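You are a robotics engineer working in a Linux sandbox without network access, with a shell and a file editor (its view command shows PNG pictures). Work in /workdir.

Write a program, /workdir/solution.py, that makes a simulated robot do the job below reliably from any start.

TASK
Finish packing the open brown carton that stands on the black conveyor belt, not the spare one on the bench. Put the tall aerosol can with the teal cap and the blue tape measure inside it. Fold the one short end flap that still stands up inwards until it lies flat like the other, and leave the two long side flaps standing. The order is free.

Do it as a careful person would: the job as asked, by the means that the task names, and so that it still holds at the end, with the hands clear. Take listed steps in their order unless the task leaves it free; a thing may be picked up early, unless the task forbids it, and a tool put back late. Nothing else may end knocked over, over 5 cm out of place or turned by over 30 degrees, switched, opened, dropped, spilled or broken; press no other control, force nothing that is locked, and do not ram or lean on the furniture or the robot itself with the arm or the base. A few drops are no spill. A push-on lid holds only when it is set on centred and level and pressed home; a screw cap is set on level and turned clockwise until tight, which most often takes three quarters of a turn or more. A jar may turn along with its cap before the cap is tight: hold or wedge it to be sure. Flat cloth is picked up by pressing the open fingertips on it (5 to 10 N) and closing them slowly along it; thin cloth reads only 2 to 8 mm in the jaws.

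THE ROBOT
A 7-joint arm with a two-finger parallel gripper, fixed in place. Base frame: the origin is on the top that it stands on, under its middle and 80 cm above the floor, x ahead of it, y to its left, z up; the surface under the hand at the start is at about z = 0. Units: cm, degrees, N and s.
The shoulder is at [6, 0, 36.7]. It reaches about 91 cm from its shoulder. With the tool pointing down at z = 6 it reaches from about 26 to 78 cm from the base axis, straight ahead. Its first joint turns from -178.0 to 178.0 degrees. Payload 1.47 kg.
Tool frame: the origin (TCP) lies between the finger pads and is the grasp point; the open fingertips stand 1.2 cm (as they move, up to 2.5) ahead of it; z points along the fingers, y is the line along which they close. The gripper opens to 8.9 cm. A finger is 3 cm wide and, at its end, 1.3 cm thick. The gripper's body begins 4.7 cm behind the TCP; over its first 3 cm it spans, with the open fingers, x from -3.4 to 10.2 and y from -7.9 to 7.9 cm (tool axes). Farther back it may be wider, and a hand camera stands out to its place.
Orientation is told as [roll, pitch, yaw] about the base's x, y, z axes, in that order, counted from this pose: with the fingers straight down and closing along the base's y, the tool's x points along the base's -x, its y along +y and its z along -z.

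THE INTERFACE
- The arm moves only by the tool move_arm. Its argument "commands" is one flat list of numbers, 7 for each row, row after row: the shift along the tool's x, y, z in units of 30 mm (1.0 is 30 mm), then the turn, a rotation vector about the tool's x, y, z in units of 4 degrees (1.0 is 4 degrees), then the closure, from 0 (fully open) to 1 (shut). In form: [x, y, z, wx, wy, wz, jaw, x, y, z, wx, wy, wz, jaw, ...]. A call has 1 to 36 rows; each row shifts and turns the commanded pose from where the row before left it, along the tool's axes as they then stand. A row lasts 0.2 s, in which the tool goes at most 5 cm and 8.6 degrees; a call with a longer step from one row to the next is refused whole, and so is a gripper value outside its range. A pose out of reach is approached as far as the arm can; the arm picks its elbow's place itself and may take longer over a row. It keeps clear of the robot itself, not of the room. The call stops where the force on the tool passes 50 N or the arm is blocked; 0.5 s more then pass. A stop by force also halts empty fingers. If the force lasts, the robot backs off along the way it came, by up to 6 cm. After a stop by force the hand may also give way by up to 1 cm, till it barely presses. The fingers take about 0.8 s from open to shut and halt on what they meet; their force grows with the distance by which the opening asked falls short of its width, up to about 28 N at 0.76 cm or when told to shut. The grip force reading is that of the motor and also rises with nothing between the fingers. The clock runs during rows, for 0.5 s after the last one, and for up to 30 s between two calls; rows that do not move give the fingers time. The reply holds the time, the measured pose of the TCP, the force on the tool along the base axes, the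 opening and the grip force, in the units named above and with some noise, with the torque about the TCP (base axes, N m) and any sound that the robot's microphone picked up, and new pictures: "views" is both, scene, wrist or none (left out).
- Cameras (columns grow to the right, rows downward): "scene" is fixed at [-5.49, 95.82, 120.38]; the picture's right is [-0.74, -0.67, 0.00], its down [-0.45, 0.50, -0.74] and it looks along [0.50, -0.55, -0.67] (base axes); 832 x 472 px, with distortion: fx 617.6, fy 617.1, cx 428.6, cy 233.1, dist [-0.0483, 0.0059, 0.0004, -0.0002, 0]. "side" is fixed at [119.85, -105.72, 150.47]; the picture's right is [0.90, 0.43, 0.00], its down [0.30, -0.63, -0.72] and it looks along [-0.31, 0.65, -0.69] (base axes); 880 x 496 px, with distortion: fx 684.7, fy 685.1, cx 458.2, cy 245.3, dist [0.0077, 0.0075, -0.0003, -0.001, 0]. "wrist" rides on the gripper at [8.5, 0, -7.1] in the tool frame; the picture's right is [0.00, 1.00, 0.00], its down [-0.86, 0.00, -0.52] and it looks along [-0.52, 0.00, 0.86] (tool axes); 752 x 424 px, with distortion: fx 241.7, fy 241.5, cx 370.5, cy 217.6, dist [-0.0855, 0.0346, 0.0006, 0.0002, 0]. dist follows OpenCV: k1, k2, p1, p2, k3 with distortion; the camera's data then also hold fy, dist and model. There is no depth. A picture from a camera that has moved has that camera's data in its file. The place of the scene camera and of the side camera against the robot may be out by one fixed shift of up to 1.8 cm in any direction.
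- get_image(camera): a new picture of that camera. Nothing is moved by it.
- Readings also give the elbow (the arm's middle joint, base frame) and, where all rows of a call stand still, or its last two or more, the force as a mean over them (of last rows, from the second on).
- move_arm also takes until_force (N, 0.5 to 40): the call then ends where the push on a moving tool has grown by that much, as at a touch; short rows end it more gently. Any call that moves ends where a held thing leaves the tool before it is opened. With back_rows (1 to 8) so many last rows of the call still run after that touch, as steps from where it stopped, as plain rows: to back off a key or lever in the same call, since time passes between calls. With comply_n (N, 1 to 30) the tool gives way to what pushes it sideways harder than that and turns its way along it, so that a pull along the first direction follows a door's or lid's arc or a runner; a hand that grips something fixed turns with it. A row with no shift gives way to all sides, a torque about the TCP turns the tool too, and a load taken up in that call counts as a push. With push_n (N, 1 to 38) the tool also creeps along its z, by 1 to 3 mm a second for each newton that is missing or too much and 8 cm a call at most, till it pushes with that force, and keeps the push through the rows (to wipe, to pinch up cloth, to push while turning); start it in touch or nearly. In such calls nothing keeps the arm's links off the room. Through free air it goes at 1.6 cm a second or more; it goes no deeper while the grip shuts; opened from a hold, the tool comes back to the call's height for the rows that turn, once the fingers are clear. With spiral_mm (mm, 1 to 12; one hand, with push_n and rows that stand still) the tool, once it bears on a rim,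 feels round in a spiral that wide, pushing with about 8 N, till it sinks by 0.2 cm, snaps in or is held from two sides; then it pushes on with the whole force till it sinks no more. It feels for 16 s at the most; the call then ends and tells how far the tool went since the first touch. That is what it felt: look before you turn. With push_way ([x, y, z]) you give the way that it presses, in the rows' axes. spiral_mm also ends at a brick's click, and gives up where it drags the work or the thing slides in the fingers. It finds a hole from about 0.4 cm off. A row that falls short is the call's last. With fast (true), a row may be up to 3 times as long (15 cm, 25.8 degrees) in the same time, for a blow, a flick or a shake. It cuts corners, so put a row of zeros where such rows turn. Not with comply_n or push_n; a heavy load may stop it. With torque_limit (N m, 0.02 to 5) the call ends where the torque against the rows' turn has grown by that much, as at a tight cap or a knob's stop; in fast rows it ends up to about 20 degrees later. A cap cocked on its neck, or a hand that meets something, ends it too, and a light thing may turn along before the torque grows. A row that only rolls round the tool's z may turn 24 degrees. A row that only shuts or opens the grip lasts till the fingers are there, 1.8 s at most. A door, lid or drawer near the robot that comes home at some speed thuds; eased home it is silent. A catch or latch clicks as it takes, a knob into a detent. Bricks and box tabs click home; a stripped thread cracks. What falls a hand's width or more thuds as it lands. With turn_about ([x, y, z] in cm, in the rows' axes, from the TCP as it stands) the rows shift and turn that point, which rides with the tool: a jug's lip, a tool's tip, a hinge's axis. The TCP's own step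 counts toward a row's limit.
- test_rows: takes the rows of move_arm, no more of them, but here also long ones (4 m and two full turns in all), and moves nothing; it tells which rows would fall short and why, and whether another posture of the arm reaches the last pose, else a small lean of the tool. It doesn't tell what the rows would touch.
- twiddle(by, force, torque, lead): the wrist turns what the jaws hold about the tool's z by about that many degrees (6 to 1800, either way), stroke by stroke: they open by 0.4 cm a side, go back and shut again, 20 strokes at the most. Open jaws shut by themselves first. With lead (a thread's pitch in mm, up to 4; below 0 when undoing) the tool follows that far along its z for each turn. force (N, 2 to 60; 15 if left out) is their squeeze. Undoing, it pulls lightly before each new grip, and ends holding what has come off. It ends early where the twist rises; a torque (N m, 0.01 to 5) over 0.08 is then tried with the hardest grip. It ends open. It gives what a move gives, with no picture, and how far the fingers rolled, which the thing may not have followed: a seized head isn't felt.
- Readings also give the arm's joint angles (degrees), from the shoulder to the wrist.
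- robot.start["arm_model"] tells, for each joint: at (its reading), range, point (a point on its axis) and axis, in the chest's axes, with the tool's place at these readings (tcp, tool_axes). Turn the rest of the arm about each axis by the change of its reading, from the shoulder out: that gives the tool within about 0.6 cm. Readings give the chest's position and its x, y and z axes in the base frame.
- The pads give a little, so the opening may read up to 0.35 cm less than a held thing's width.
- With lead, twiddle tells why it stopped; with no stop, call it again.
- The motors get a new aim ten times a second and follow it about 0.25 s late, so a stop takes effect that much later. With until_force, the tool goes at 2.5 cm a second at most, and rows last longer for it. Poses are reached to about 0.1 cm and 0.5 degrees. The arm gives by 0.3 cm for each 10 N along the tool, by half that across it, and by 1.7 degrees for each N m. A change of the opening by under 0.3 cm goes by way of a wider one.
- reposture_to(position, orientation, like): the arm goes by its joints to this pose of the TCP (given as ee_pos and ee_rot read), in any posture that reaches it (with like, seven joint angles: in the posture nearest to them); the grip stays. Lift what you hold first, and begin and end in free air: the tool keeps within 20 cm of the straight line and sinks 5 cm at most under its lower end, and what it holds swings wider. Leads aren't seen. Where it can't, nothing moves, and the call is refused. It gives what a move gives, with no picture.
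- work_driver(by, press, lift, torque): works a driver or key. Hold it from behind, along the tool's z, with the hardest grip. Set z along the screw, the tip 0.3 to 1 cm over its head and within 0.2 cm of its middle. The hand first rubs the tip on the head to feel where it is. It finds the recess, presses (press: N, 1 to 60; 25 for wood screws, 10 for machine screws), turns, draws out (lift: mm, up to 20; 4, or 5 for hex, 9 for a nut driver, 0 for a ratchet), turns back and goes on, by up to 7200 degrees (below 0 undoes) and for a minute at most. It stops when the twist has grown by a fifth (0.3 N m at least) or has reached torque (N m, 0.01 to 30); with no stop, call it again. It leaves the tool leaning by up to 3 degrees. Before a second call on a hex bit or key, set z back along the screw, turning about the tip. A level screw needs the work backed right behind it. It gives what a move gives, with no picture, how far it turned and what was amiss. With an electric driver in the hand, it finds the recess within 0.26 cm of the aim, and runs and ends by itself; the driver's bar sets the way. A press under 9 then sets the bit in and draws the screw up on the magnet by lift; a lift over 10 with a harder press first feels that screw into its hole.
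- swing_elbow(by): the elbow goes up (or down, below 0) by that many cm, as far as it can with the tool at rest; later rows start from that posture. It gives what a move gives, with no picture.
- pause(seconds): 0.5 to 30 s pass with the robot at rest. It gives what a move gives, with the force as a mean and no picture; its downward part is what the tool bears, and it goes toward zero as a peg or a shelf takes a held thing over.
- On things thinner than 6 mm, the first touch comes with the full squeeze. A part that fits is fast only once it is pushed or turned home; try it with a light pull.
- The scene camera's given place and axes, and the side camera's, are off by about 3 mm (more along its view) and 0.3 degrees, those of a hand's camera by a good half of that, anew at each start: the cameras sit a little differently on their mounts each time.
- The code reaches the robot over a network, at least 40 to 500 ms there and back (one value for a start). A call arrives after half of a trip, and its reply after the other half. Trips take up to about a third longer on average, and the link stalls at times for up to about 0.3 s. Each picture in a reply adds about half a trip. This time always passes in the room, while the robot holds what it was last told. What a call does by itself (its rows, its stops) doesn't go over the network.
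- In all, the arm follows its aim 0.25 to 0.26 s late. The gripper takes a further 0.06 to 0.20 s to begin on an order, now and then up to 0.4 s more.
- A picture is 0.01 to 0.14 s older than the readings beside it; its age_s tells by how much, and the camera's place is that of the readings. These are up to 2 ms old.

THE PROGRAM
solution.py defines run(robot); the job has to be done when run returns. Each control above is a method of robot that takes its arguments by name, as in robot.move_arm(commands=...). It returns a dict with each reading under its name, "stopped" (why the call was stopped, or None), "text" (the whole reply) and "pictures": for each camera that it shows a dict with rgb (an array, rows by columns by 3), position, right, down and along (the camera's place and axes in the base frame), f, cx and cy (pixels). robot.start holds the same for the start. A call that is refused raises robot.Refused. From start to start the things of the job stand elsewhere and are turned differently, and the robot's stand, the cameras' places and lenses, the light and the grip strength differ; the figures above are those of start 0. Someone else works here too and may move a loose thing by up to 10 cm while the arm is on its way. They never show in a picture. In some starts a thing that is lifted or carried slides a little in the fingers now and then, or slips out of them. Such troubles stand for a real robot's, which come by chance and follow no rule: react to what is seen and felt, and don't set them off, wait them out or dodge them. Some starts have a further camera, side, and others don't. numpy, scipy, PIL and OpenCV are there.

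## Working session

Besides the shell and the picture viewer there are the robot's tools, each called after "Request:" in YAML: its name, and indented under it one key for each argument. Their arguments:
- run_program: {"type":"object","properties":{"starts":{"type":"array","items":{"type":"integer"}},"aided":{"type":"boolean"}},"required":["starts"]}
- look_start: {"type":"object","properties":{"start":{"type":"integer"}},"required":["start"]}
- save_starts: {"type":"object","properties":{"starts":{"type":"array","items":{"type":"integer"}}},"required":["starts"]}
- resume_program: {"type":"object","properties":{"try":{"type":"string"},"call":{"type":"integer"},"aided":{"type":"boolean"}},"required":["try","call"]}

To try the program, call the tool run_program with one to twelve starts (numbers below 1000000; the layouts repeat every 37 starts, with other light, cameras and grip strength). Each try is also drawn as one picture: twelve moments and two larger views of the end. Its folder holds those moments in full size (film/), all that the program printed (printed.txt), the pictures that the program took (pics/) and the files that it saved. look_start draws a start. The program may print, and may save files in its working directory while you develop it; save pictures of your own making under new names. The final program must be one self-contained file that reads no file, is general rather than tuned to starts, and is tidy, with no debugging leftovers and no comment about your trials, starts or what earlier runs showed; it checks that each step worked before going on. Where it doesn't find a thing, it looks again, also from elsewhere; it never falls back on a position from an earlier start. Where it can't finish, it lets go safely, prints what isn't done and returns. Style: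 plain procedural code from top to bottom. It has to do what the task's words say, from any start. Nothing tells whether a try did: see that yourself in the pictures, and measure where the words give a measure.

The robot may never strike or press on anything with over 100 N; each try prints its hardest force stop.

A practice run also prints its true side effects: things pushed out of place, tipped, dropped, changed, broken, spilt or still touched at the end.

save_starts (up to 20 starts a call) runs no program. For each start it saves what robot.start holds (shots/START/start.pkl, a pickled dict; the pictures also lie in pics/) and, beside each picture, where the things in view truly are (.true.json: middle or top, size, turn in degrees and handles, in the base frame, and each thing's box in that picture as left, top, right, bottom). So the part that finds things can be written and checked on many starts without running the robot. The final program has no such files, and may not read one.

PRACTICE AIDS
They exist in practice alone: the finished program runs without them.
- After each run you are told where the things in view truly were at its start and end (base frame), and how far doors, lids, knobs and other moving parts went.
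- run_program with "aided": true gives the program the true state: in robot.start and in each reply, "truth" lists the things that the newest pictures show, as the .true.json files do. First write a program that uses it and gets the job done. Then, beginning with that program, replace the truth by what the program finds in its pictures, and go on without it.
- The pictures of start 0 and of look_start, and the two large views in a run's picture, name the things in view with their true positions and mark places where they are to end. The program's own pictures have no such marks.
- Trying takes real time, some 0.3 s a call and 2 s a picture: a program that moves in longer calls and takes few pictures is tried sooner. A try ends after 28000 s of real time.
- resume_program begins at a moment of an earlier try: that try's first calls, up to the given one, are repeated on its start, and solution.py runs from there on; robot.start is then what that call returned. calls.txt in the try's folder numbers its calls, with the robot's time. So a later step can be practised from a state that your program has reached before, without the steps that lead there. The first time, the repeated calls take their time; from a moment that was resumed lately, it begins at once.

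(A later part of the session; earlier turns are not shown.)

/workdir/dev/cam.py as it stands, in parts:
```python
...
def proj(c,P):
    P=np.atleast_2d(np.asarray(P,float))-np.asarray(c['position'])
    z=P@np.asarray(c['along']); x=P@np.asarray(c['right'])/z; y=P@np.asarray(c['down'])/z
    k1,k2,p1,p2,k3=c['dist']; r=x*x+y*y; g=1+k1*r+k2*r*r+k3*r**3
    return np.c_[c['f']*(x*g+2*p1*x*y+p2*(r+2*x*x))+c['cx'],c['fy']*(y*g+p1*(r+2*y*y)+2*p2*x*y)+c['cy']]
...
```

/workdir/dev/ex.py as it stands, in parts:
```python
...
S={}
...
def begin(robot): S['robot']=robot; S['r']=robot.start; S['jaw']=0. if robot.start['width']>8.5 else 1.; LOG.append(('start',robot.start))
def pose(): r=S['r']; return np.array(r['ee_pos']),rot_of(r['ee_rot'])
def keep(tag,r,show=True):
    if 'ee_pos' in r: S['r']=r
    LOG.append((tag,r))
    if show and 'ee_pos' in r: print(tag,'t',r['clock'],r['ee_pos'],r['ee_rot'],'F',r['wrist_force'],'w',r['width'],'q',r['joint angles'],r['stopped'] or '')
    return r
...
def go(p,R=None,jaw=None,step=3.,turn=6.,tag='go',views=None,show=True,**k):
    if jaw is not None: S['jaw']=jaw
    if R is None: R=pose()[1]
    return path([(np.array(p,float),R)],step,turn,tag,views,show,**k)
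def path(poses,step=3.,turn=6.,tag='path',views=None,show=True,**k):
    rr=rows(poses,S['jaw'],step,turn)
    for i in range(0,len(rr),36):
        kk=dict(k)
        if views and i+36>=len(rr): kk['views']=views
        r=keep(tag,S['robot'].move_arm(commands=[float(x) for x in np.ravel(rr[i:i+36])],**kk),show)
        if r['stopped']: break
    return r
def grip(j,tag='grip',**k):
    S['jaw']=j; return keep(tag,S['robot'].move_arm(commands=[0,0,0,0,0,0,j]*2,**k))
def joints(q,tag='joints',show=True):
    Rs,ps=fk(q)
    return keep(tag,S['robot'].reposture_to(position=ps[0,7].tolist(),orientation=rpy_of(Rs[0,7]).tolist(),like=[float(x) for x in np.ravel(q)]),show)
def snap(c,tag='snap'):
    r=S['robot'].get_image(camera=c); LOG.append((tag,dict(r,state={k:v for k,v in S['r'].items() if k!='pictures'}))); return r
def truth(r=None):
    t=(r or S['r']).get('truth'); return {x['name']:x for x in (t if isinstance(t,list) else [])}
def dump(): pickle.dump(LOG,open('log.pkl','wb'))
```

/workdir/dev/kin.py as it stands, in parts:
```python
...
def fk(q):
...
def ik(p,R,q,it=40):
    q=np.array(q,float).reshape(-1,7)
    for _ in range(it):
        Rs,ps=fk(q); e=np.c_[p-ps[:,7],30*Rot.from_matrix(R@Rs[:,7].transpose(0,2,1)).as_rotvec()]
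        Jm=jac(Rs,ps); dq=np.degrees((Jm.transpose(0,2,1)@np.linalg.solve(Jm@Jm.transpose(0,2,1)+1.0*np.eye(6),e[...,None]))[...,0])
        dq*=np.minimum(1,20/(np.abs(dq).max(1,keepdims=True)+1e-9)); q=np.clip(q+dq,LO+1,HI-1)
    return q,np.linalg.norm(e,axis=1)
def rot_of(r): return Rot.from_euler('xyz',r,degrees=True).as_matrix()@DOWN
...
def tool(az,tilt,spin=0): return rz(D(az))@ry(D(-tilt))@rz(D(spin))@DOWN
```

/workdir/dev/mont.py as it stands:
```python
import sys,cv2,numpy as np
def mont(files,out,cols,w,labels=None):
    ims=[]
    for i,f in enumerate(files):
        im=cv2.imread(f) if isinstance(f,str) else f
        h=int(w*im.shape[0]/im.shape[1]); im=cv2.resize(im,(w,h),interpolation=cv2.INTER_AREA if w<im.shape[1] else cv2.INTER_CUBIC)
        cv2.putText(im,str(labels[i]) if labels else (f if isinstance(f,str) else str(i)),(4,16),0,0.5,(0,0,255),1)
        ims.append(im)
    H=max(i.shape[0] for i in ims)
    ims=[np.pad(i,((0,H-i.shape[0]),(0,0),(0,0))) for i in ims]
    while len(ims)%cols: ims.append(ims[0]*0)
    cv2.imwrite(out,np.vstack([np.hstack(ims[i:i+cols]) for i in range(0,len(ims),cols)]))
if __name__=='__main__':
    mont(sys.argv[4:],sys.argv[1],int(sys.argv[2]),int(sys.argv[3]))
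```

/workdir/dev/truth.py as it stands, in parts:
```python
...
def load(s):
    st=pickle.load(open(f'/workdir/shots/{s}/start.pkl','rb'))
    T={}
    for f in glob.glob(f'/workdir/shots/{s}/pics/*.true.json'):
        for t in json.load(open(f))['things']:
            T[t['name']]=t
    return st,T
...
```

View /tmp/m1.png

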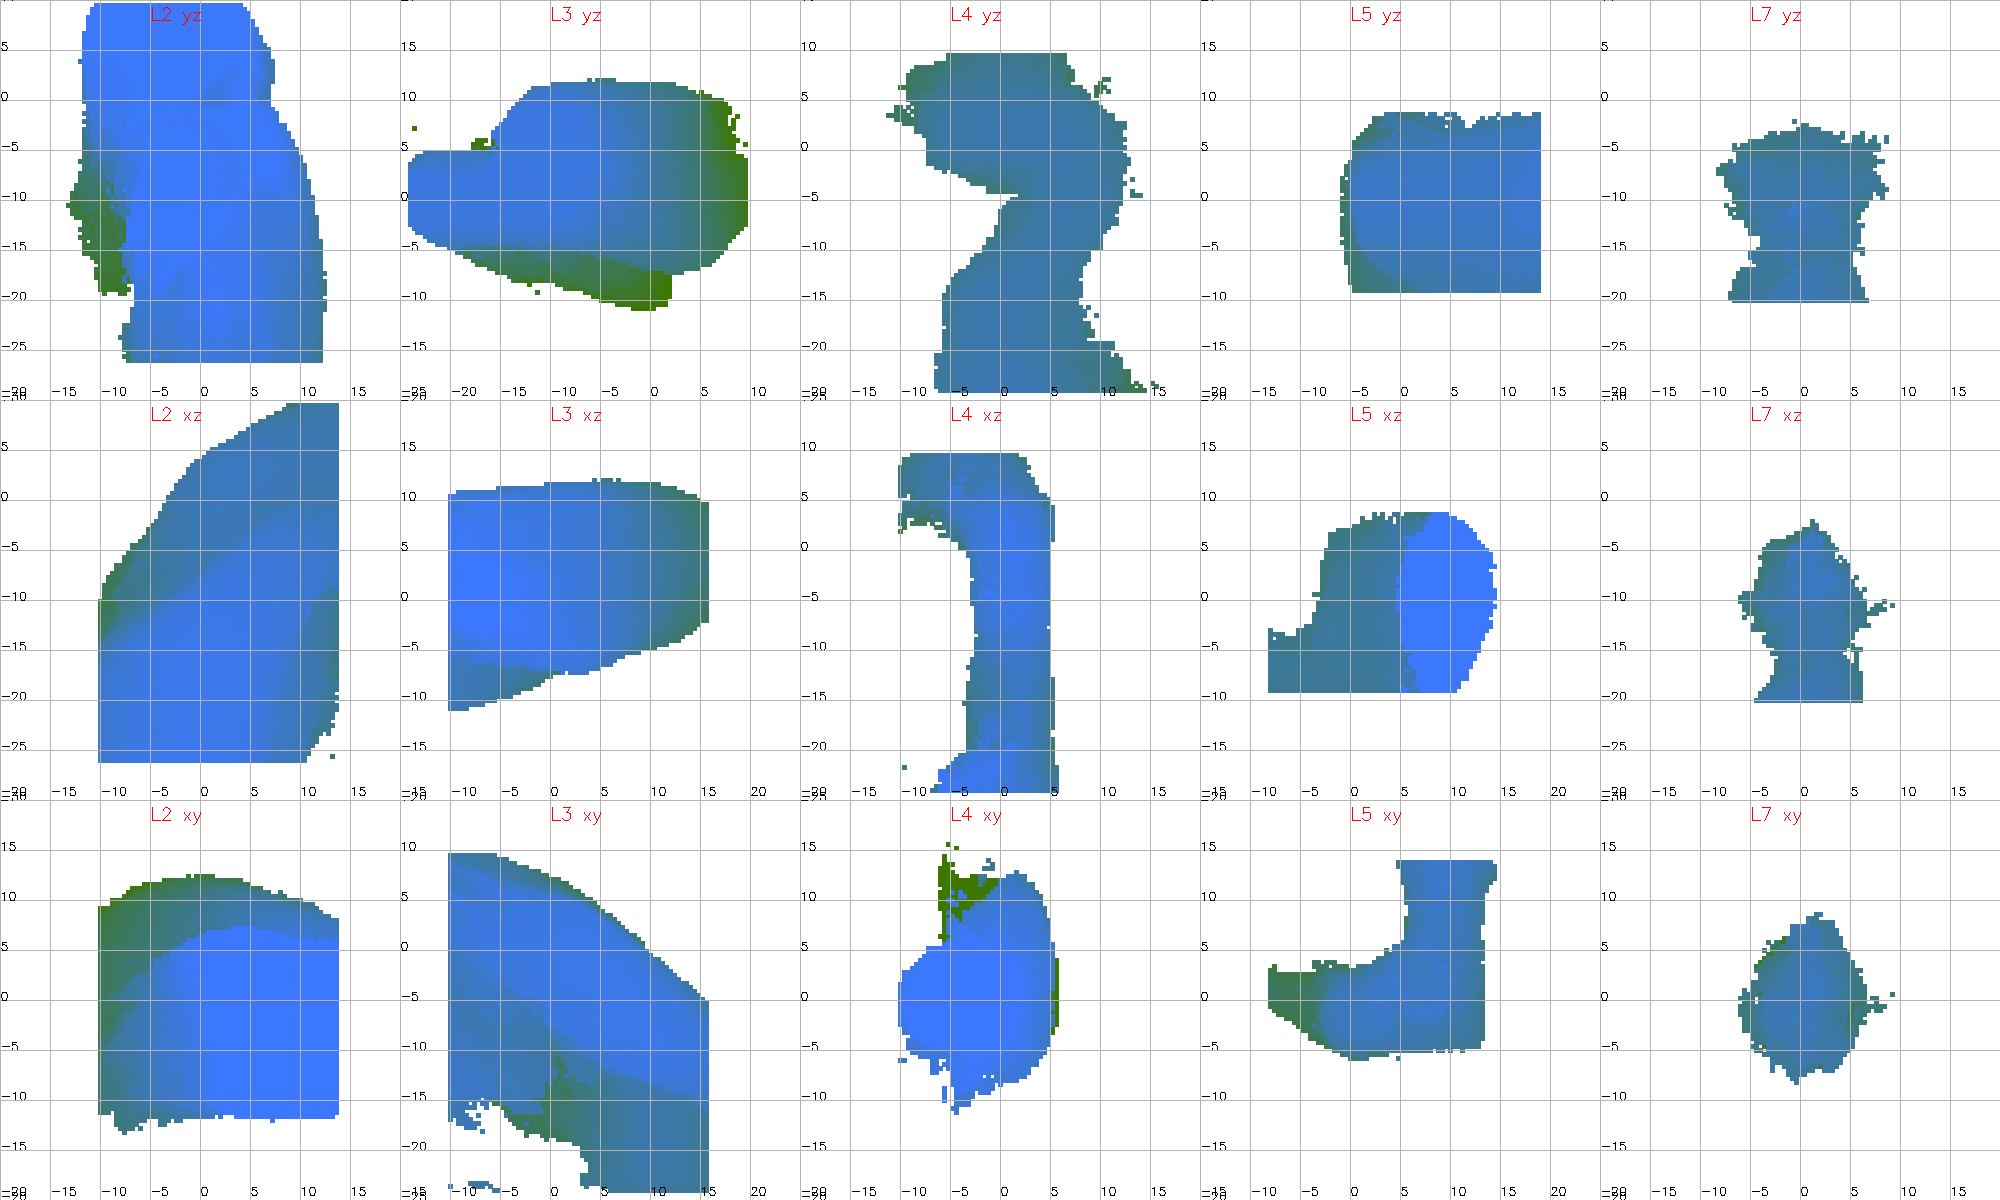

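```bash
cd /workdir; cat > dev/body.py <<'E'
import numpy as np
CAPS=[(0,(0,0,-20),(0,0,0),4.8),(0,(0,0,0),(0,3,0),4.8),
(1,(0,0,4),(0,0,7.5),4.8),(1,(0,0,7.5),(0,-7,7.5),4.8),(1,(0,-9,7),(0,-13,0),4.8),(1,(0,-13,0),(0,-19,0),4.6),
(2,(0,0,-10),(1,0,-6),4.6),(2,(1,0,-6),(5.25,0,0),4.6),(2,(5.25,2,0),(5.25,-3,0),4.4),
(3,(0,0,4),(0,0,7),4.4),(3,(0,0,7),(7.75,-7,5),4.4),(3,(7.75,-7,5),(7.75,-12,0),4.2),(3,(7.75,-12,0),(7.75,-17,0),4.0),
(4,(0,0,-18),(0,1,-13),3.9),(4,(0,1,-13),(0,6.5,-5),3.5),(4,(0,6.5,-5),(0,6.5,0),3.5),(4,(0,6.5,0),(0,2,0),3.9),
(5,(0,0,-1),(0,0,1),3.9),(5,(0,0,0),(7.6,0,0),3.9),(5,(7.6,0,0),(7.6,10,0),3.9),(5,(1,1,0),(6,5,0),3.6),
(7,(0,-1.8,-12),(0,-2,-8),3.6),(7,(0,1.8,-12),(0,2,-8),3.6),(7,(3,0,-13),(8.5,0,-8),1.2),(7,(9.2,0,-8.3),(9.2,0,-8.3),2.2),(7,(-4,0,-8.5),(-4,0,-10.5),2.2),
(7,(0,6.6,-6),(0,5.2,0),1.4),(7,(0,-6.6,-6),(0,-5.2,0),1.4)]
def spheres():
    out=[]
    for l,a,b,r in CAPS:
        n=int(np.ceil(np.linalg.norm(np.subtract(a,b))/(0.4*r)))+1
        out+=[(l,*p,r) for p in np.linspace(a,b,n)]
    return np.array(out)
E
cat > dev/over.py <<'E'
import sys; sys.path.insert(0,'/workdir/dev')
from kin import *; from cam import *; from mont import mont; from body import *
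import pickle
L=pickle.load(open('runs/005_start0/log.pkl','rb'))
V=[(c,r['state']['joint angles']) for t,r in L if t=='snap' for n,c in r['pictures'].items() if n=='side']
SP=spheres(); ims=[]
COL=[(0,0,255),(0,160,0),(255,0,0),(0,160,255),(255,0,255),(0,0,255),0,(0,200,0)]
for i in map(int,sys.argv[1:]):
    c,q=V[i]; Rs,ps=fk(q); K=3; im=cv2.resize(c['rgb'][...,::-1],None,fx=K,fy=K,interpolation=cv2.INTER_CUBIC); im=(255*(im/255.)**2).astype('u1')
    l=SP[:,0].astype(int); P=np.einsum('nij,nj->ni',Rs[0,l],SP[:,1:4])+ps[0,l]; uv=(proj(c,P)+.5)*K; rr=SP[:,4]*c['f']/((P-c['position'])@c['along'])*K
    for k in set(l):
        m=np.zeros(im.shape[:2],'u1')
        for (u,v),r in zip(uv[l==k],rr[l==k]): cv2.circle(m,(int(u*8),int(v*8)),int(r*8),1,-1,8,3)
        cv2.drawContours(im,cv2.findContours(m,1,1)[0],-1,COL[k],1)
    ctr=(uv.min(0)+uv.max(0))/2; ims.append(cv2.getRectSubPix(im,(900,800),tuple(ctr)))
mont(ims,'/tmp/m1.png',3,660,sys.argv[1:])
E
python3 dev/over.py 2 9 15 22 31 40
```

```text
(no output)
```

View /tmp/m1.png

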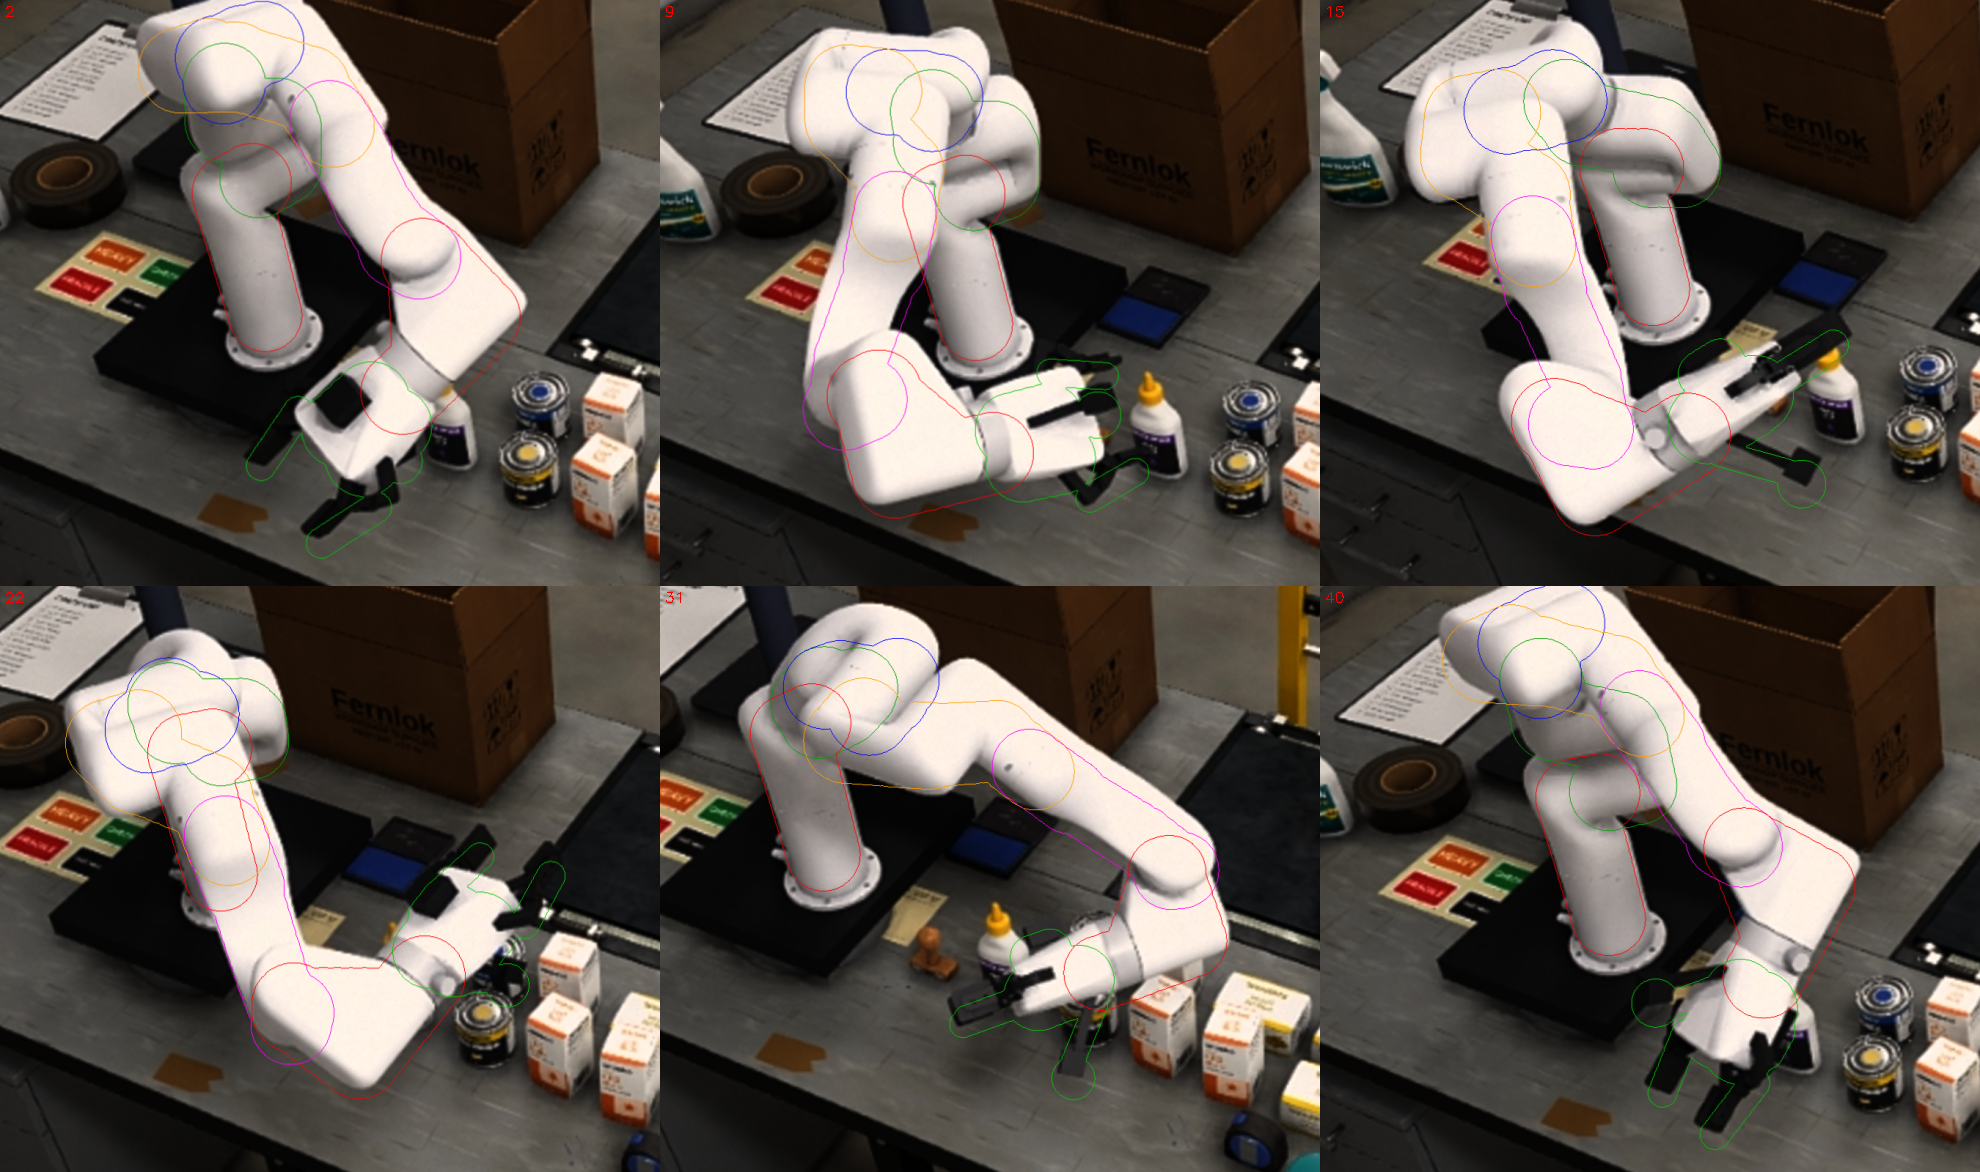

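```bash
cd /workdir; cat > dev/fitcaps.py <<'E'
import sys; sys.path.insert(0,'/workdir/dev')
from kin import *; from cam import *; from mont import mont
import pickle
L=pickle.load(open('runs/005_start0/log.pkl','rb'))
V=[(c,r['state']['joint angles']) for t,r in L if t=='snap' for n,c in r['pictures'].items() if n=='side']
A=np.array([c['rgb'] for c,q in V]).astype('f4'); lum=A.mean(-1); bg=np.percentile(lum,25,axis=0); med=np.median(lum,0)
lo=np.percentile(lum,4,axis=0); bg=np.where(med>190,lo,med)
care=bg<165; care=cv2.erode(care.astype('u1'),np.ones((3,3)))>0
Ms=[]
for l,a in zip(lum,A):
    hi=cv2.dilate(l,np.ones((3,3))); m=(l>bg+np.maximum(16,(hi-bg)*.45))&(l>130)
    m=cv2.morphologyEx(m.astype('u1'),cv2.MORPH_CLOSE,np.ones((3,3))); w=(m*2.-1)*care*~((l<75)&(bg-l>20)); Ms.append(cv2.resize(w.astype('f4'),None,fx=2,fy=2)[:900,:1300])
C=np.array([(l,*a,*b,r) for l,a,b,r in [(0,(0,0,-20),(0,0,0),4.8),(0,(0,0,0),(0,3,0),4.8),
(1,(0,0,4),(0,0,7.5),4.8),(1,(0,0,7.5),(0,-9,7.5),4.8),(1,(0,-11,7),(0,-11,0),4.6),(1,(0,-11,0),(0,-19,0),4.6),
(2,(0,0,-10),(0,0,0),4.4),(2,(0,0,0),(5.25,0,0),4.4),(2,(5.25,2,0),(5.25,-3,0),4.4),
(3,(0,0,4),(0,0,7),4.4),(3,(0,0,7),(4,-7,7),4.2),(3,(4,-7,7),(7.75,-7,0),4.2),(3,(7.75,-7,0),(7.75,-17,0),4.0),
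(4,(0,0,-18),(0,1,-13),3.9),(4,(0,1,-13),(0,6.5,-5),3.5),(4,(0,6.5,-5),(0,6.5,0),3.5),(4,(0,6.5,0),(0,2,0),3.9),
(5,(0,0,-1),(0,0,1),3.9),(5,(0,0,0),(7.6,0,0),3.9),(5,(7.6,0,0),(7.6,10,0),3.9),(5,(1,1,0),(6,5,0),3.6),
(7,(0,-1.8,-12),(0,-2,-8),3.4),(7,(0,1.8,-12),(0,2,-8),3.4),(7,(0,3,-6.5),(0,-3,-6.5),2)]],float)
C0=C.copy(); F=[fk(q) for c,q in V]; Rs=np.concatenate([f[0] for f in F]); ps=np.concatenate([f[1] for f in F]); cam=V[0][0]
def draw(C,sh):
    l=C[:,0].astype(int); P=np.einsum('vnij,nkj->vnki',Rs[:,l],C[:,1:7].reshape(-1,2,3))+ps[:,l,None]+sh
    uv=((proj(cam,P.reshape(-1,3))+.5)*2-.5).reshape(*P.shape[:3],2); r=C[None,:,7,None]*2*cam['f']/((P-cam['position'])@cam['along']); return uv,r
def paint(m,uv,r):
    for (a,b),(r0,r1) in zip(uv,r):
        d=b-a; n=np.array([-d[1],d[0]])/(np.hypot(*d)+1e-9)
        cv2.circle(m,tuple((a*8).astype(int)),int(r0*8),1,-1,8,3);cv2.circle(m,tuple((b*8).astype(int)),int(r1*8),1,-1,8,3)
        cv2.fillConvexPoly(m,(np.array([a+n*r0,b+n*r1,b-n*r1,a-n*r0])*8).astype('i4'),1,8,3)
def score(C,sh):
    uv,r=draw(C,sh); s=0
    for i,w in enumerate(Ms):
        m=np.zeros(w.shape,'u1'); paint(m,uv[i],r[i]); s+=cv2.mean(w,m)[0]*cv2.countNonZero(m)
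    return s
sh=np.zeros(3)
for step in(.6,.6,.4,.4,.2,.2):
    best=score(C,sh)
    for _ in range(2):
      for d in [np.array(cam[k])*s for k in('right','down','along') for s in(step/2,-step/2)]:
        s=score(C,sh+d)
        if s>best and np.linalg.norm(sh+d)<2.2: best=s; sh=sh+d
    for k in range(2,len(C)):
        uv,r=draw(np.delete(C,k,0),sh); u0,r0=draw(C[k:k+1],sh); W=[];O=[]
        for i,w in enumerate(Ms):
            o=np.maximum(u0[i,0].min(0)-70,0).astype(int); e=(u0[i,0].max(0)+70).astype(int); ww=w[o[1]:max(e[1],1),o[0]:max(e[0],1)]
            m=np.zeros(ww.shape,'u1'); paint(m,uv[i]-o,r[i]); W.append(ww*(1-m)); O.append(o)
        def sc(c):
            uv,r=draw(c[None],sh); s=0
            for i,w in enumerate(W):
                m=np.zeros(w.shape,'u1'); paint(m,uv[i]-O[i],r[i]); s+=(w*m).sum()
            return s-150*((c-C0[k])**2).sum()
        b=sc(C[k])
        for j in range(1,8):
            for d in(step,-step):
                c=C[k].copy(); c[j]+=d/(2 if j==7 else 1); s=sc(c)
                if s>b: b=s; C[k]=c; break
    print(step,sh,best,flush=True)
np.set_printoptions(precision=1,suppress=True); print(C)
E
time python3 dev/fitcaps.py
```

```text
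0.6 [0.5484 0.2439 0.8484] 1922020.375
0.6 [0.09534 0.49815 0.85602] 2100004.0
0.4 [0.03572 0.62355 0.99996] 2146073.8125
0.4 [0.03572 0.62355 0.99996] 2163579.125
0.2 [0.06662 0.55856 1.06939] 2177436.5625
0.2 [0.03681 0.62126 1.14136] 2187399.5
[[  0.    0.    0.  -20.    0.    0.    0.    4.8]
 [  0.    0.    0.    0.    0.    3.    0.    4.8]
 [  1.   -0.2   0.    4.    0.2  -0.6   7.7   4.6]
 [  1.    0.    0.    7.7   0.4  -9.2   7.5   4.5]
 [  1.   -0.2 -11.4   7.4  -0.2 -11.4   0.6   4.7]
 [  1.    0.  -10.8   0.4   0.2 -18.8   0.    4.2]
 [  2.   -0.6  -0.6  -9.8   1.6   2.   -1.4   4.4]
 [  2.    2.    1.4  -1.2   5.3  -0.    0.2   4.1]
 [  2.    4.7   2.4   0.6   5.2  -2.6   0.    4.5]
 [  3.   -0.6   0.6   3.6  -0.2   0.2   6.4   4.6]
 [  3.    1.    0.6   7.6   6.4  -7.8   7.4   3.9]
 [  3.    6.4  -6.4   7.    7.8  -8.4   0.2   4.6]
 [  3.    7.7  -7.6   0.    8.4 -18.6   0.2   4.3]
 [  4.   -0.2  -0.2 -17.4   0.2   1.8 -13.8   4.1]
 [  4.    0.    2.2 -14.    0.2   6.7  -6.    3.6]
 [  4.    0.    6.7  -4.6   0.4   5.9  -0.2   3.5]
 [  4.   -0.4   5.7  -0.4   0.2   2.   -0.6   3.6]
 [  5.    0.4   0.2  -1.   -0.2   0.    2.2   4.1]
 [  5.    0.6   0.    1.6   7.2  -0.6   0.    3.9]
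 [  5.    7.2   0.    0.    7.   10.2   0.    3.8]
 [  5.    0.8   1.    0.8   6.6   5.    0.6   3.6]
 [  7.    0.2  -2.  -12.4   0.4  -2.2  -7.4   3. ]
 [  7.    0.    1.8 -12.2   0.4   2.   -7.2   3.1]
 [  7.   -0.6   3.2  -6.5  -0.4  -3.2  -6.5   2. ]]
real	0m29.913s
user	0m25.937s
sys	0m5.137s
```

```bash
cd /workdir; cat > dev/body.py <<'E'
import numpy as np
CAPS=[(0,(0,0,-26),(0,0,0),4.8),
(1,(0,0,0),(0,0,7.7),4.8),(1,(0,0,7.7),(0,-11,7.5),4.7),(1,(0,-11.4,7.4),(0,-11,0),4.7),(1,(0,-11,0),(0,-19,0),4.4),
(2,(0,0,-10),(1.6,2,-1.4),4.5),(2,(5,2.4,0),(5.2,-2.6,0),4.6),
(3,(0,0,3.6),(0,0,7),4.6),(3,(0,0,7),(6.4,-7.5,7),4.3),(3,(6.4,-7,7),(7.8,-8.2,0),4.6),(3,(7.8,-8,0),(7.8,-18,0),4.3),
(4,(0,0,-17.4),(0,2,-14),4.1),(4,(0,2,-14),(0,6.7,-5.5),3.7),(4,(0,6.7,-5.5),(0,6,0),3.6),(4,(0,6,0),(0,2,0),3.7),
(5,(0,0,-1),(0,0,2),4.1),(5,(0,0,1),(7.6,-.5,0),3.9),(5,(7.6,0,0),(7.6,10,0),3.9),(5,(1,1,.5),(6.6,5,.5),3.6),
(7,(0,-2,-12.4),(0,-2.2,-7.6),3.2),(7,(0,2,-12.4),(0,2.2,-7.6),3.2),(7,(3,0,-13),(8.5,0,-8),1.2),(7,(9.2,0,-8.3),(9.2,0,-8.3),2.2),(7,(-4,0,-8.5),(-4,0,-10.5),2.2),
(7,(0,6.6,-6),(0,5.2,0),1.4),(7,(0,-6.6,-6),(0,-5.2,0),1.4)]
def spheres():
    out=[]
    for l,a,b,r in CAPS:
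        n=int(np.ceil(np.linalg.norm(np.subtract(a,b))/(0.6*r)))+1
        out+=[(l,*p,r) for p in np.linspace(a,b,n)]
    return np.array(out)
E
python3 - <<'E'
import re
s=open('/workdir/dev/ex.py').read()
s=s.replace("def pose(): r=S['r']; return np.array(r['ee_pos']),rot_of(r['ee_rot'])","def meas(): r=S['r']; return np.array(r['ee_pos']),rot_of(r['ee_rot'])\ndef pose(): return S.get('cmd') or meas()")
s=s.replace("        if r['stopped']: break\n    return r","        if r['stopped']: break\n    S['cmd']=None if r['stopped'] else poses[-1]\n    return r")
s=s.replace("    Rs,ps=fk(q)\n    return","    Rs,ps=fk(q); S['cmd']=None\n    return")
s+='''
def qfor(p,R,j3=0):
    az=np.degrees(np.arctan2(p[1],p[0]-6)); sd=[[az,0,j3,90,0,90,a] for a in(-150,-90,0,90,150)]
    q,e=ik(np.array(p,float),R,sd); c=e+0.01*np.abs(q[:,[2,4]]).sum(1)+0.002*np.abs(q[:,6]); return q[np.argmin(c)]
def tt(cam='scene'):
    T=truth(snap(cam)); 
    for k,t in T.items():
        if any(w in k for w in('can','tape','trail','lid','open carton')) and not ('flap' in k and 'trail' not in k): print('   ',k[:10],t.get('centre') or t.get('top'),t.get('yaw'),t.get('tilt'),t.get('now'))
    return T
def carton(T):
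    f=T['trailing flap of the open carton']; ax=np.array(f['axis']); ax/=np.linalg.norm(ax); u=np.array([ax[1],-ax[0],0])
    return np.array(f['pivot'])+17.8*u,u
'''
open('/workdir/dev/ex.py','w').write(s)
E
cat > solution.py <<'E'
import sys,os; sys.path.insert(0,'/workdir/dev')
from ex import *
Z=np.array([0,0,1.])
def run(robot):
    begin(robot); T=truth(); c,u=carton(T); can=np.array(T['contact cleaner can']['centre']); foot=can[2]-8.1
    yaw=np.degrees(np.arctan2(u[1],u[0]))
    az=np.degrees(np.arctan2(can[1],can[0]-6)); R=tool(az,0)
    joints(qfor([40,5,55],tool(0,0)))
    go([can[0],can[1],35],R,views='wrist'); T=tt('wrist'); can=np.array(T['contact cleaner can']['centre'])
    go([can[0],can[1],foot+20],R,views='wrist')
    go([can[0],can[1],foot+13.6],R,until_force=8,views='wrist')
    grip(1,views='wrist'); keep('p',robot.pause(seconds=1))
    go([can[0],can[1],foot+20],R,step=1,views='wrist'); keep('p',robot.pause(seconds=1)); tt()
    go([48,-10,57],R,views='wrist'); tt()
    p=c-u*6; R=tool(yaw,0)
    go([p[0],p[1],57],R,views='wrist'); tt()
    go([p[0],p[1],20],R,views='wrist')
    go([p[0],p[1],12],R,until_force=4,views='wrist'); keep('p',robot.pause(seconds=1))
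    grip(0,views='wrist'); go([p[0],p[1],50],R,views='wrist'); tt('wrist')
    tp=T['tape measure']; t=np.array(tp['centre']); R=tool(tp['yaw']+180,0)
    go([42,-10,50],tool(0,0)); go([t[0],t[1],25],R,jaw=.3,views='wrist');T=tt('wrist');t=np.array(T['tape measure']['centre'])
    go([t[0],t[1],12],R,views='wrist');go([t[0],t[1],foot+5.5],R,until_force=8,views='wrist')
    grip(1,views='wrist'); keep('p',robot.pause(seconds=1)); go([t[0],t[1],25],R,views='wrist'); keep('p',robot.pause(seconds=1))
    go([42,-10,50],tool(0,0)); p=c+u*0; R=tool(yaw,0)
    go([p[0],p[1],50],R,views='wrist'); go([p[0],p[1],32],R,views='wrist'); r=grip(0,views='wrist'); print(r['text'])
    go([p[0],p[1],50],R,views='wrist'); tt('wrist')
    dump()
E
```

```text
(no output)
```

Request:
run_program:
  starts: [5]
  aided: true

```text
start 5: the program ran to its end; ended at 84 s after 35 calls; force stops 0; side effects: none; picture: runs/006_start5/film.png
truly, at the start (base frame, cm): contact cleaner can middle [60.0, -23.1, 7.5], turned 103.0 degrees; open carton top [36.1, 36.0, 0.8], turned 78.0 degrees; tape measure middle [50.1, -38.0, 2.7], turned 170.0 degrees; trailing flap of the open carton middle [32.6, 18.8, 30.9], turned to 3.0 degrees (shut 90.0, open 0.0); front flap of the open carton middle [47.9, 33.6, 31.4], turned to -2.0 degrees (shut 90.0, open 0.0); arm tip roller middle [50.3, 50.3, 49.5], turned to -0.0 degrees (shut 0.0, open 360.0); back flap of the open carton middle [24.3, 38.4, 31.4], turned to -3.0 degrees (shut 90.0, open 0.0); leading flap of the open carton middle [38.5, 47.8, 25.2], turned to 89.9 degrees (shut 90.0, open 0.0)
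truly, at the end (base frame, cm): contact cleaner can middle [35.1, 30.2, 8.9], turned -156.0 degrees; open carton top [36.1, 36.0, 0.8], turned 78.0 degrees; tape measure middle [31.7, 50.1, 4.2], turned 39.0 degrees; trailing flap of the open carton middle [32.4, 17.6, 30.8], turned to -9.4 degrees (shut 90.0, open 0.0); arm tip roller middle [50.3, 50.3, 49.5], turned to -0.0 degrees (shut 0.0, open 360.0); back flap of the open carton middle [24.3, 38.4, 31.4], turned to -3.0 degrees (shut 90.0, open 0.0); front flap of the open carton middle [49.0, 33.4, 31.2], turned to -12.7 degrees (shut 90.0, open 0.0); leading flap of the open carton middle [38.6, 47.8, 25.2], turned to 89.7 degrees (shut 90.0, open 0.0); lid middle [35.1, 30.2, 16.1], turned -156.0 degrees; folding arm middle [62.7, 62.7, 58.6], turned to -0.0 degrees (shut 0.0, open 70.0); open carton middle [36.1, 36.0, 12.8], turned 78.0 degrees
truly, parts that move: trailing flap of the open carton turns from 90 (shut) to 0 (open) degrees: 3 at the start, -9.4 to 3 on the way, -9.4 at the end; front flap of the open carton turns from 90 (shut) to 0 (open) degrees: -2 at the start, -12.7 to -2 on the way, -12.7 at the end; arm tip roller turns from 0 (shut) to 360 (open) degrees: -0 at the start, -0 to -0 on the way, -0 at the end; back flap of the open carton turns from 90 (shut) to 0 (open) degrees: -3 at the start, -3 to -3 on the way, -3 at the end; leading flap of the open carton turns from 90 (shut) to 0 (open) degrees: 89.9 at the start, 89.7 to 89.9 on the way, 89.7 at the end; start button slides from 0 (shut) to 5 (open) mm: -0 at the start, -0 to -0 on the way, -0 at the end; stop button slides from 0 (shut) to 5 (open) mm: -0 at the start, -0 to -0 on the way, -0 at the end; main switch turns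 from 0 (shut) to 90 (open) degrees: 90 at the start, 90 to 90 on the way, 90 at the end
.5, 0.2] w 8.85 q [97.3, -70.1, -43.8, 100.6, -54.3, 126.8, -141.2] 
go t 53.6 [50.15, -38.02, 24.85] [0.2, 0.0, -10.2] F [0.0, -1.1, -0.5] w 6.23 q [89.5, -91.9, -69.1, 89.9, -91.9, 110.9, -171.2] 
    contact cl [35.0, 30.2, 8.9] -156.0 0 None
    tape measu [50.1, -38.0, 2.7] 170.0 1 None
    trailing f [32.4, 17.6, 30.8] None None -9.4
go t 56.3 [50.22, -37.95, 12.07] [0.2, 0.0, -10.1] F [-0.2, 0.0, -0.2] w 6.23 q [85.0, -97.4, -83.6, 94.7, -96.7, 96.9, -171.0] 
go t 60.2 [50.14, -38.0, 4.77] [0.2, 0.0, -10.1] F [-0.1, 0.1, -0.6] w 6.23 q [84.8, -98.0, -93.4, 93.2, -98.0, 87.1, -171.4] 
grip t 62.5 [50.15, -37.98, 4.79] [0.2, 0.0, -10.1] F [0.2, 0.0, -0.9] w 3.21 q [84.8, -98.0, -93.4, 93.3, -98.0, 87.1, -171.4] 
p t 64.6 [50.15, -37.99, 4.8] [0.2, 0.0, -10.1] F [0.8, 0.9, 0.4] w 3.21 q [84.8, -98.0, -93.4, 93.3, -98.0, 87.1, -171.4] 
go t 66.9 [49.99, -37.86, 24.92] [0.2, 0.0, -10.1] F [0.5, 0.2, -3.2] w 3.21 q [86.4, -82.7, -77.9, 90.5, -82.2, 101.9, -171.4] 
p t 69.0 [49.99, -37.88, 24.89] [0.2, 0.0, -10.1] F [0.1, -0.4, -3.4] w 3.21 q [86.4, -82.8, -77.9, 90.5, -82.3, 101.9, -171.4] 
go t 72.5 [42.1, -10.09, 50.05] [0.0, -0.2, 0.2] F [0.2, -1.3, -2.1] w 3.21 q [88.2, -61.2, -48.1, 101.8, -47.9, 118.2, -147.9] 
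go t 76.6 [36.3, 35.79, 49.88] [0.2, 0.0, 78.2] F [0.0, 0.7, -1.6] w 3.21 q [161.1, -45.1, -69.4, 85.1, -44.0, 108.0, -175.6] 
go t 78.9 [36.27, 35.88, 32.01] [0.2, -0.1, 78.2] F [-0.9, 0.3, -2.8] w 3.21 q [153.6, -57.7, -76.9, 113.0, -55.3, 88.0, -168.4] 
grip t 81.0 [36.38, 35.81, 32.07] [0.2, -0.2, 78.6] F [0.1, 0.7, 0.0] w 8.81 q [153.5, -57.7, -76.7, 113.0, -55.3, 88.1, -168.8] 
clock: 81.0
ee_pos: [36.38, 35.81, 32.07]
ee_rot: [0.2, -0.2, 78.6]
wrist_force: [0.1, 0.7, 0.0]
mean force: [-0.05, -0.14, -0.58]
moment: [0.01, 0.02, -0.03]
width: 8.81
finger_force: 0.0
joint angles: [153.5, -57.7, -76.7, 113.0, -55.3, 88.1, -168.8]
elbow: [29.96, -6.07, 53.48]
joints allow a turn about the tool's z of: [360.0, -10.0]
chest position: [0.01, -0.0, 36.7]
chest axes: [[1.0, 0.0, 0.0], [0.0, 1.0, 0.0], [0.0, 0.0, 1.0]]
heard: thud
hardest press of base, trunk or arm so far: 49 N
stops so far: 1
go t 83.3 [36.04, 35.86, 50.09] [0.2, -0.2, 78.6] F [0.0, -1.0, 0.0] w 8.81 q [161.1, -45.0, -69.0, 85.2, -43.8, 108.0, -175.7] 
    contact cl [35.1, 30.2, 8.9] -156.0 0 None
    open carto [36.1, 36.0, 12.8] 78.0 0 None
    tape measu [31.7, 50.1, 4.2] 39.0 103 None
    trailing f [32.4, 17.6, 30.8] None None -9.4
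    lid [35.1, 30.2, 16.1] -156.0 0 None
```

```bash
cd /workdir; head -30 runs/006_start5/printed.txt; python3 - <<'E'
import pickle
for i,(t,r) in enumerate(pickle.load(open('runs/006_start5/log.pkl','rb'))):
    x=[l for l in r['text'].split('\n') if l.startswith(('heard','hardest','stops'))]
    if x: print(i,t,r.get('clock'),x)
E
cd runs/006_start5/pics; python3 ../../../dev/mont.py /tmp/m1.png 4 490 $(ls *wrist.png | sed -n '2p;4p;6,7p;9,12p;16p;18,20p;22,25p')
```

```text
joints t 1.9 [39.99, 4.97, 55.01] [0.3, -0.1, 0.2] F [0.7, -0.3, 0.2] w 8.86 q [10.1, -21.1, -1.4, 100.8, -0.3, 100.2, -171.4] 
go t 5.6 [59.95, -23.11, 35.13] [-0.1, 0.1, -23.4] F [-0.1, 0.2, -0.5] w 8.86 q [113.7, -36.1, -118.4, 81.9, -31.7, 80.7, -161.0] 
    contact cl [60.0, -23.1, 7.5] 103.0 0 None
    tape measu [50.1, -38.0, 2.7] 170.0 1 None
    trailing f [32.6, 18.8, 30.9] None None 3.0
    lid [60.0, -23.1, 14.7] 103.0 0 None
go t 8.6 [59.85, -23.3, 19.53] [-0.4, 0.1, -23.3] F [-0.4, 0.7, -0.5] w 8.86 q [114.5, -44.8, -125.7, 95.3, -40.9, 61.9, -155.3] 
go t 12.3 [59.83, -23.25, 13.19] [-0.4, 0.1, -23.3] F [0.8, -0.3, -0.2] w 8.86 q [117.7, -49.5, -131.5, 96.7, -44.6, 55.1, -153.2] 
grip t 14.4 [59.87, -23.13, 13.2] [-0.5, 0.0, -23.3] F [-0.1, 0.4, -0.3] w 6.58 q [117.8, -49.5, -131.5, 96.7, -44.7, 55.1, -153.1] 
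p t 16.4 [59.87, -23.13, 13.2] [-0.5, 0.0, -23.3] F [0.6, 1.0, 1.4] w 6.58 q [117.8, -49.5, -131.5, 96.7, -44.7, 55.1, -153.1] 
go t 18.8 [59.85, -23.17, 19.49] [-0.4, 0.1, -23.3] F [0.5, -0.9, -2.8] w 6.58 q [115.1, -44.1, -126.7, 95.6, -40.0, 61.3, -155.7] 
p t 20.8 [59.84, -23.22, 19.49] [-0.4, 0.1, -23.3] F [0.0, 0.2, -2.7] w 6.58 q [115.1, -44.1, -126.7, 95.6, -40.0, 61.3, -155.7] 
    contact cl [59.9, -23.2, 13.8] 103.0 0 None
    tape measu [50.1, -38.0, 2.7] 170.0 1 None
    trailing f [32.6, 18.8, 30.9] None None 3.0
    lid [59.9, -23.3, 21.0] 103.0 0 None
go t 25.1 [47.92, -9.84, 57.07] [-0.5, 0.1, -23.4] F [-0.7, 0.0, -2.0] w 6.58 q [73.3, -12.3, -73.5, 78.3, -12.6, 105.2, -159.7] 
    contact cl [48.0, -9.8, 51.4] 103.0 0 None
    tape measu [50.1, -38.0, 2.7] 170.0 1 None
    trailing f [32.6, 18.8, 30.9] None None 3.0
    lid [48.0, -9.9, 58.6] 103.0 0 None
go t 30.2 [35.13, 29.96, 56.8] [-0.1, 0.3, 78.3] F [0.6, 0.7, -3.3] w 6.58 q [158.1, -45.9, -57.7, 78.2, -45.3, 121.5, -175.6] 
    contact cl [35.1, 30.0, 51.1] -156.0 1 None
    open carto [36.1, 36.0, 0.8] 78.0 None None
    tape measu [50.1, -38.0, 2.7] 170.0 1 None
    trailing f [32.6, 18.8, 30.9] None None 3.0
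    lid [35.2, 30.0, 58.3] -156.0 1 None
go t 34.5 [34.91, 30.08, 20.01] [-0.1, 0.2, 78.3] F [-0.2, 0.0, -2.9] w 6.58 q [144.1, -75.4, -82.0, 131.4, -73.8, 86.5, -162.3] 
go t 38.1 [35.01, 30.08, 14.42] [0.0, 0.1, 78.2] F [0.8, -1.0, -0.8] w 6.58 q [145.0, -77.8, -90.1, 132.7, -81.0, 81.8, -161.3] stopped in row 3: the arm was blocked (forearm on something outside); the commanded pose is now the measured one
p t 40.2 [35.0, 30.11, 14.42] [0.0, 0.1, 78.3] F [0.5, -0.2, -2.9] w 6.58 q [145.0, -77.8, -90.1, 132.6, -81.0, 81.8, -161.3] 
16 go 38.1 ['hardest press of base, trunk or arm so far: 49 N', 'stops so far: 1']
17 p 40.2 ['hardest press of base, trunk or arm so far: 49 N', 'stops so far: 1']
18 grip 41.9 ['hardest press of base, trunk or arm so far: 49 N', 'stops so far: 1']
19 go 45.4 ['hardest press of base, trunk or arm so far: 49 N', 'stops so far: 1']
21 go 49.9 ['hardest press of base, trunk or arm so far: 49 N', 'stops so far: 1']
22 go 53.6 ['hardest press of base, trunk or arm so far: 49 N', 'stops so far: 1']
24 go 56.3 ['hardest press of base, trunk or arm so far: 49 N', 'stops so far: 1']
25 go 60.2 ['hardest press of base, trunk or arm so far: 49 N', 'stops so far: 1']
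26 grip 62.5 ['hardest press of base, trunk or arm so far: 49 N', 'stops so far: 1']
27 p 64.6 ['hardest press of base, trunk or arm so far: 49 N', 'stops so far: 1']
28 go 66.9 ['hardest press of base, trunk or arm so far: 49 N', 'stops so far: 1']
29 p 69.0 ['hardest press of base, trunk or arm so far: 49 N', 'stops so far: 1']
30 go 72.5 ['hardest press of base, trunk or arm so far: 49 N', 'stops so far: 1']
31 go 76.6 ['hardest press of base, trunk or arm so far: 49 N', 'stops so far: 1']
32 go 78.9 ['hardest press of base, trunk or arm so far: 49 N', 'stops so far: 1']
33 grip 81.0 ['heard: thud', 'hardest press of base, trunk or arm so far: 49 N', 'stops so far: 1']
34 go 83.3 ['hardest press of base, trunk or arm so far: 49 N', 'stops so far: 1']
```

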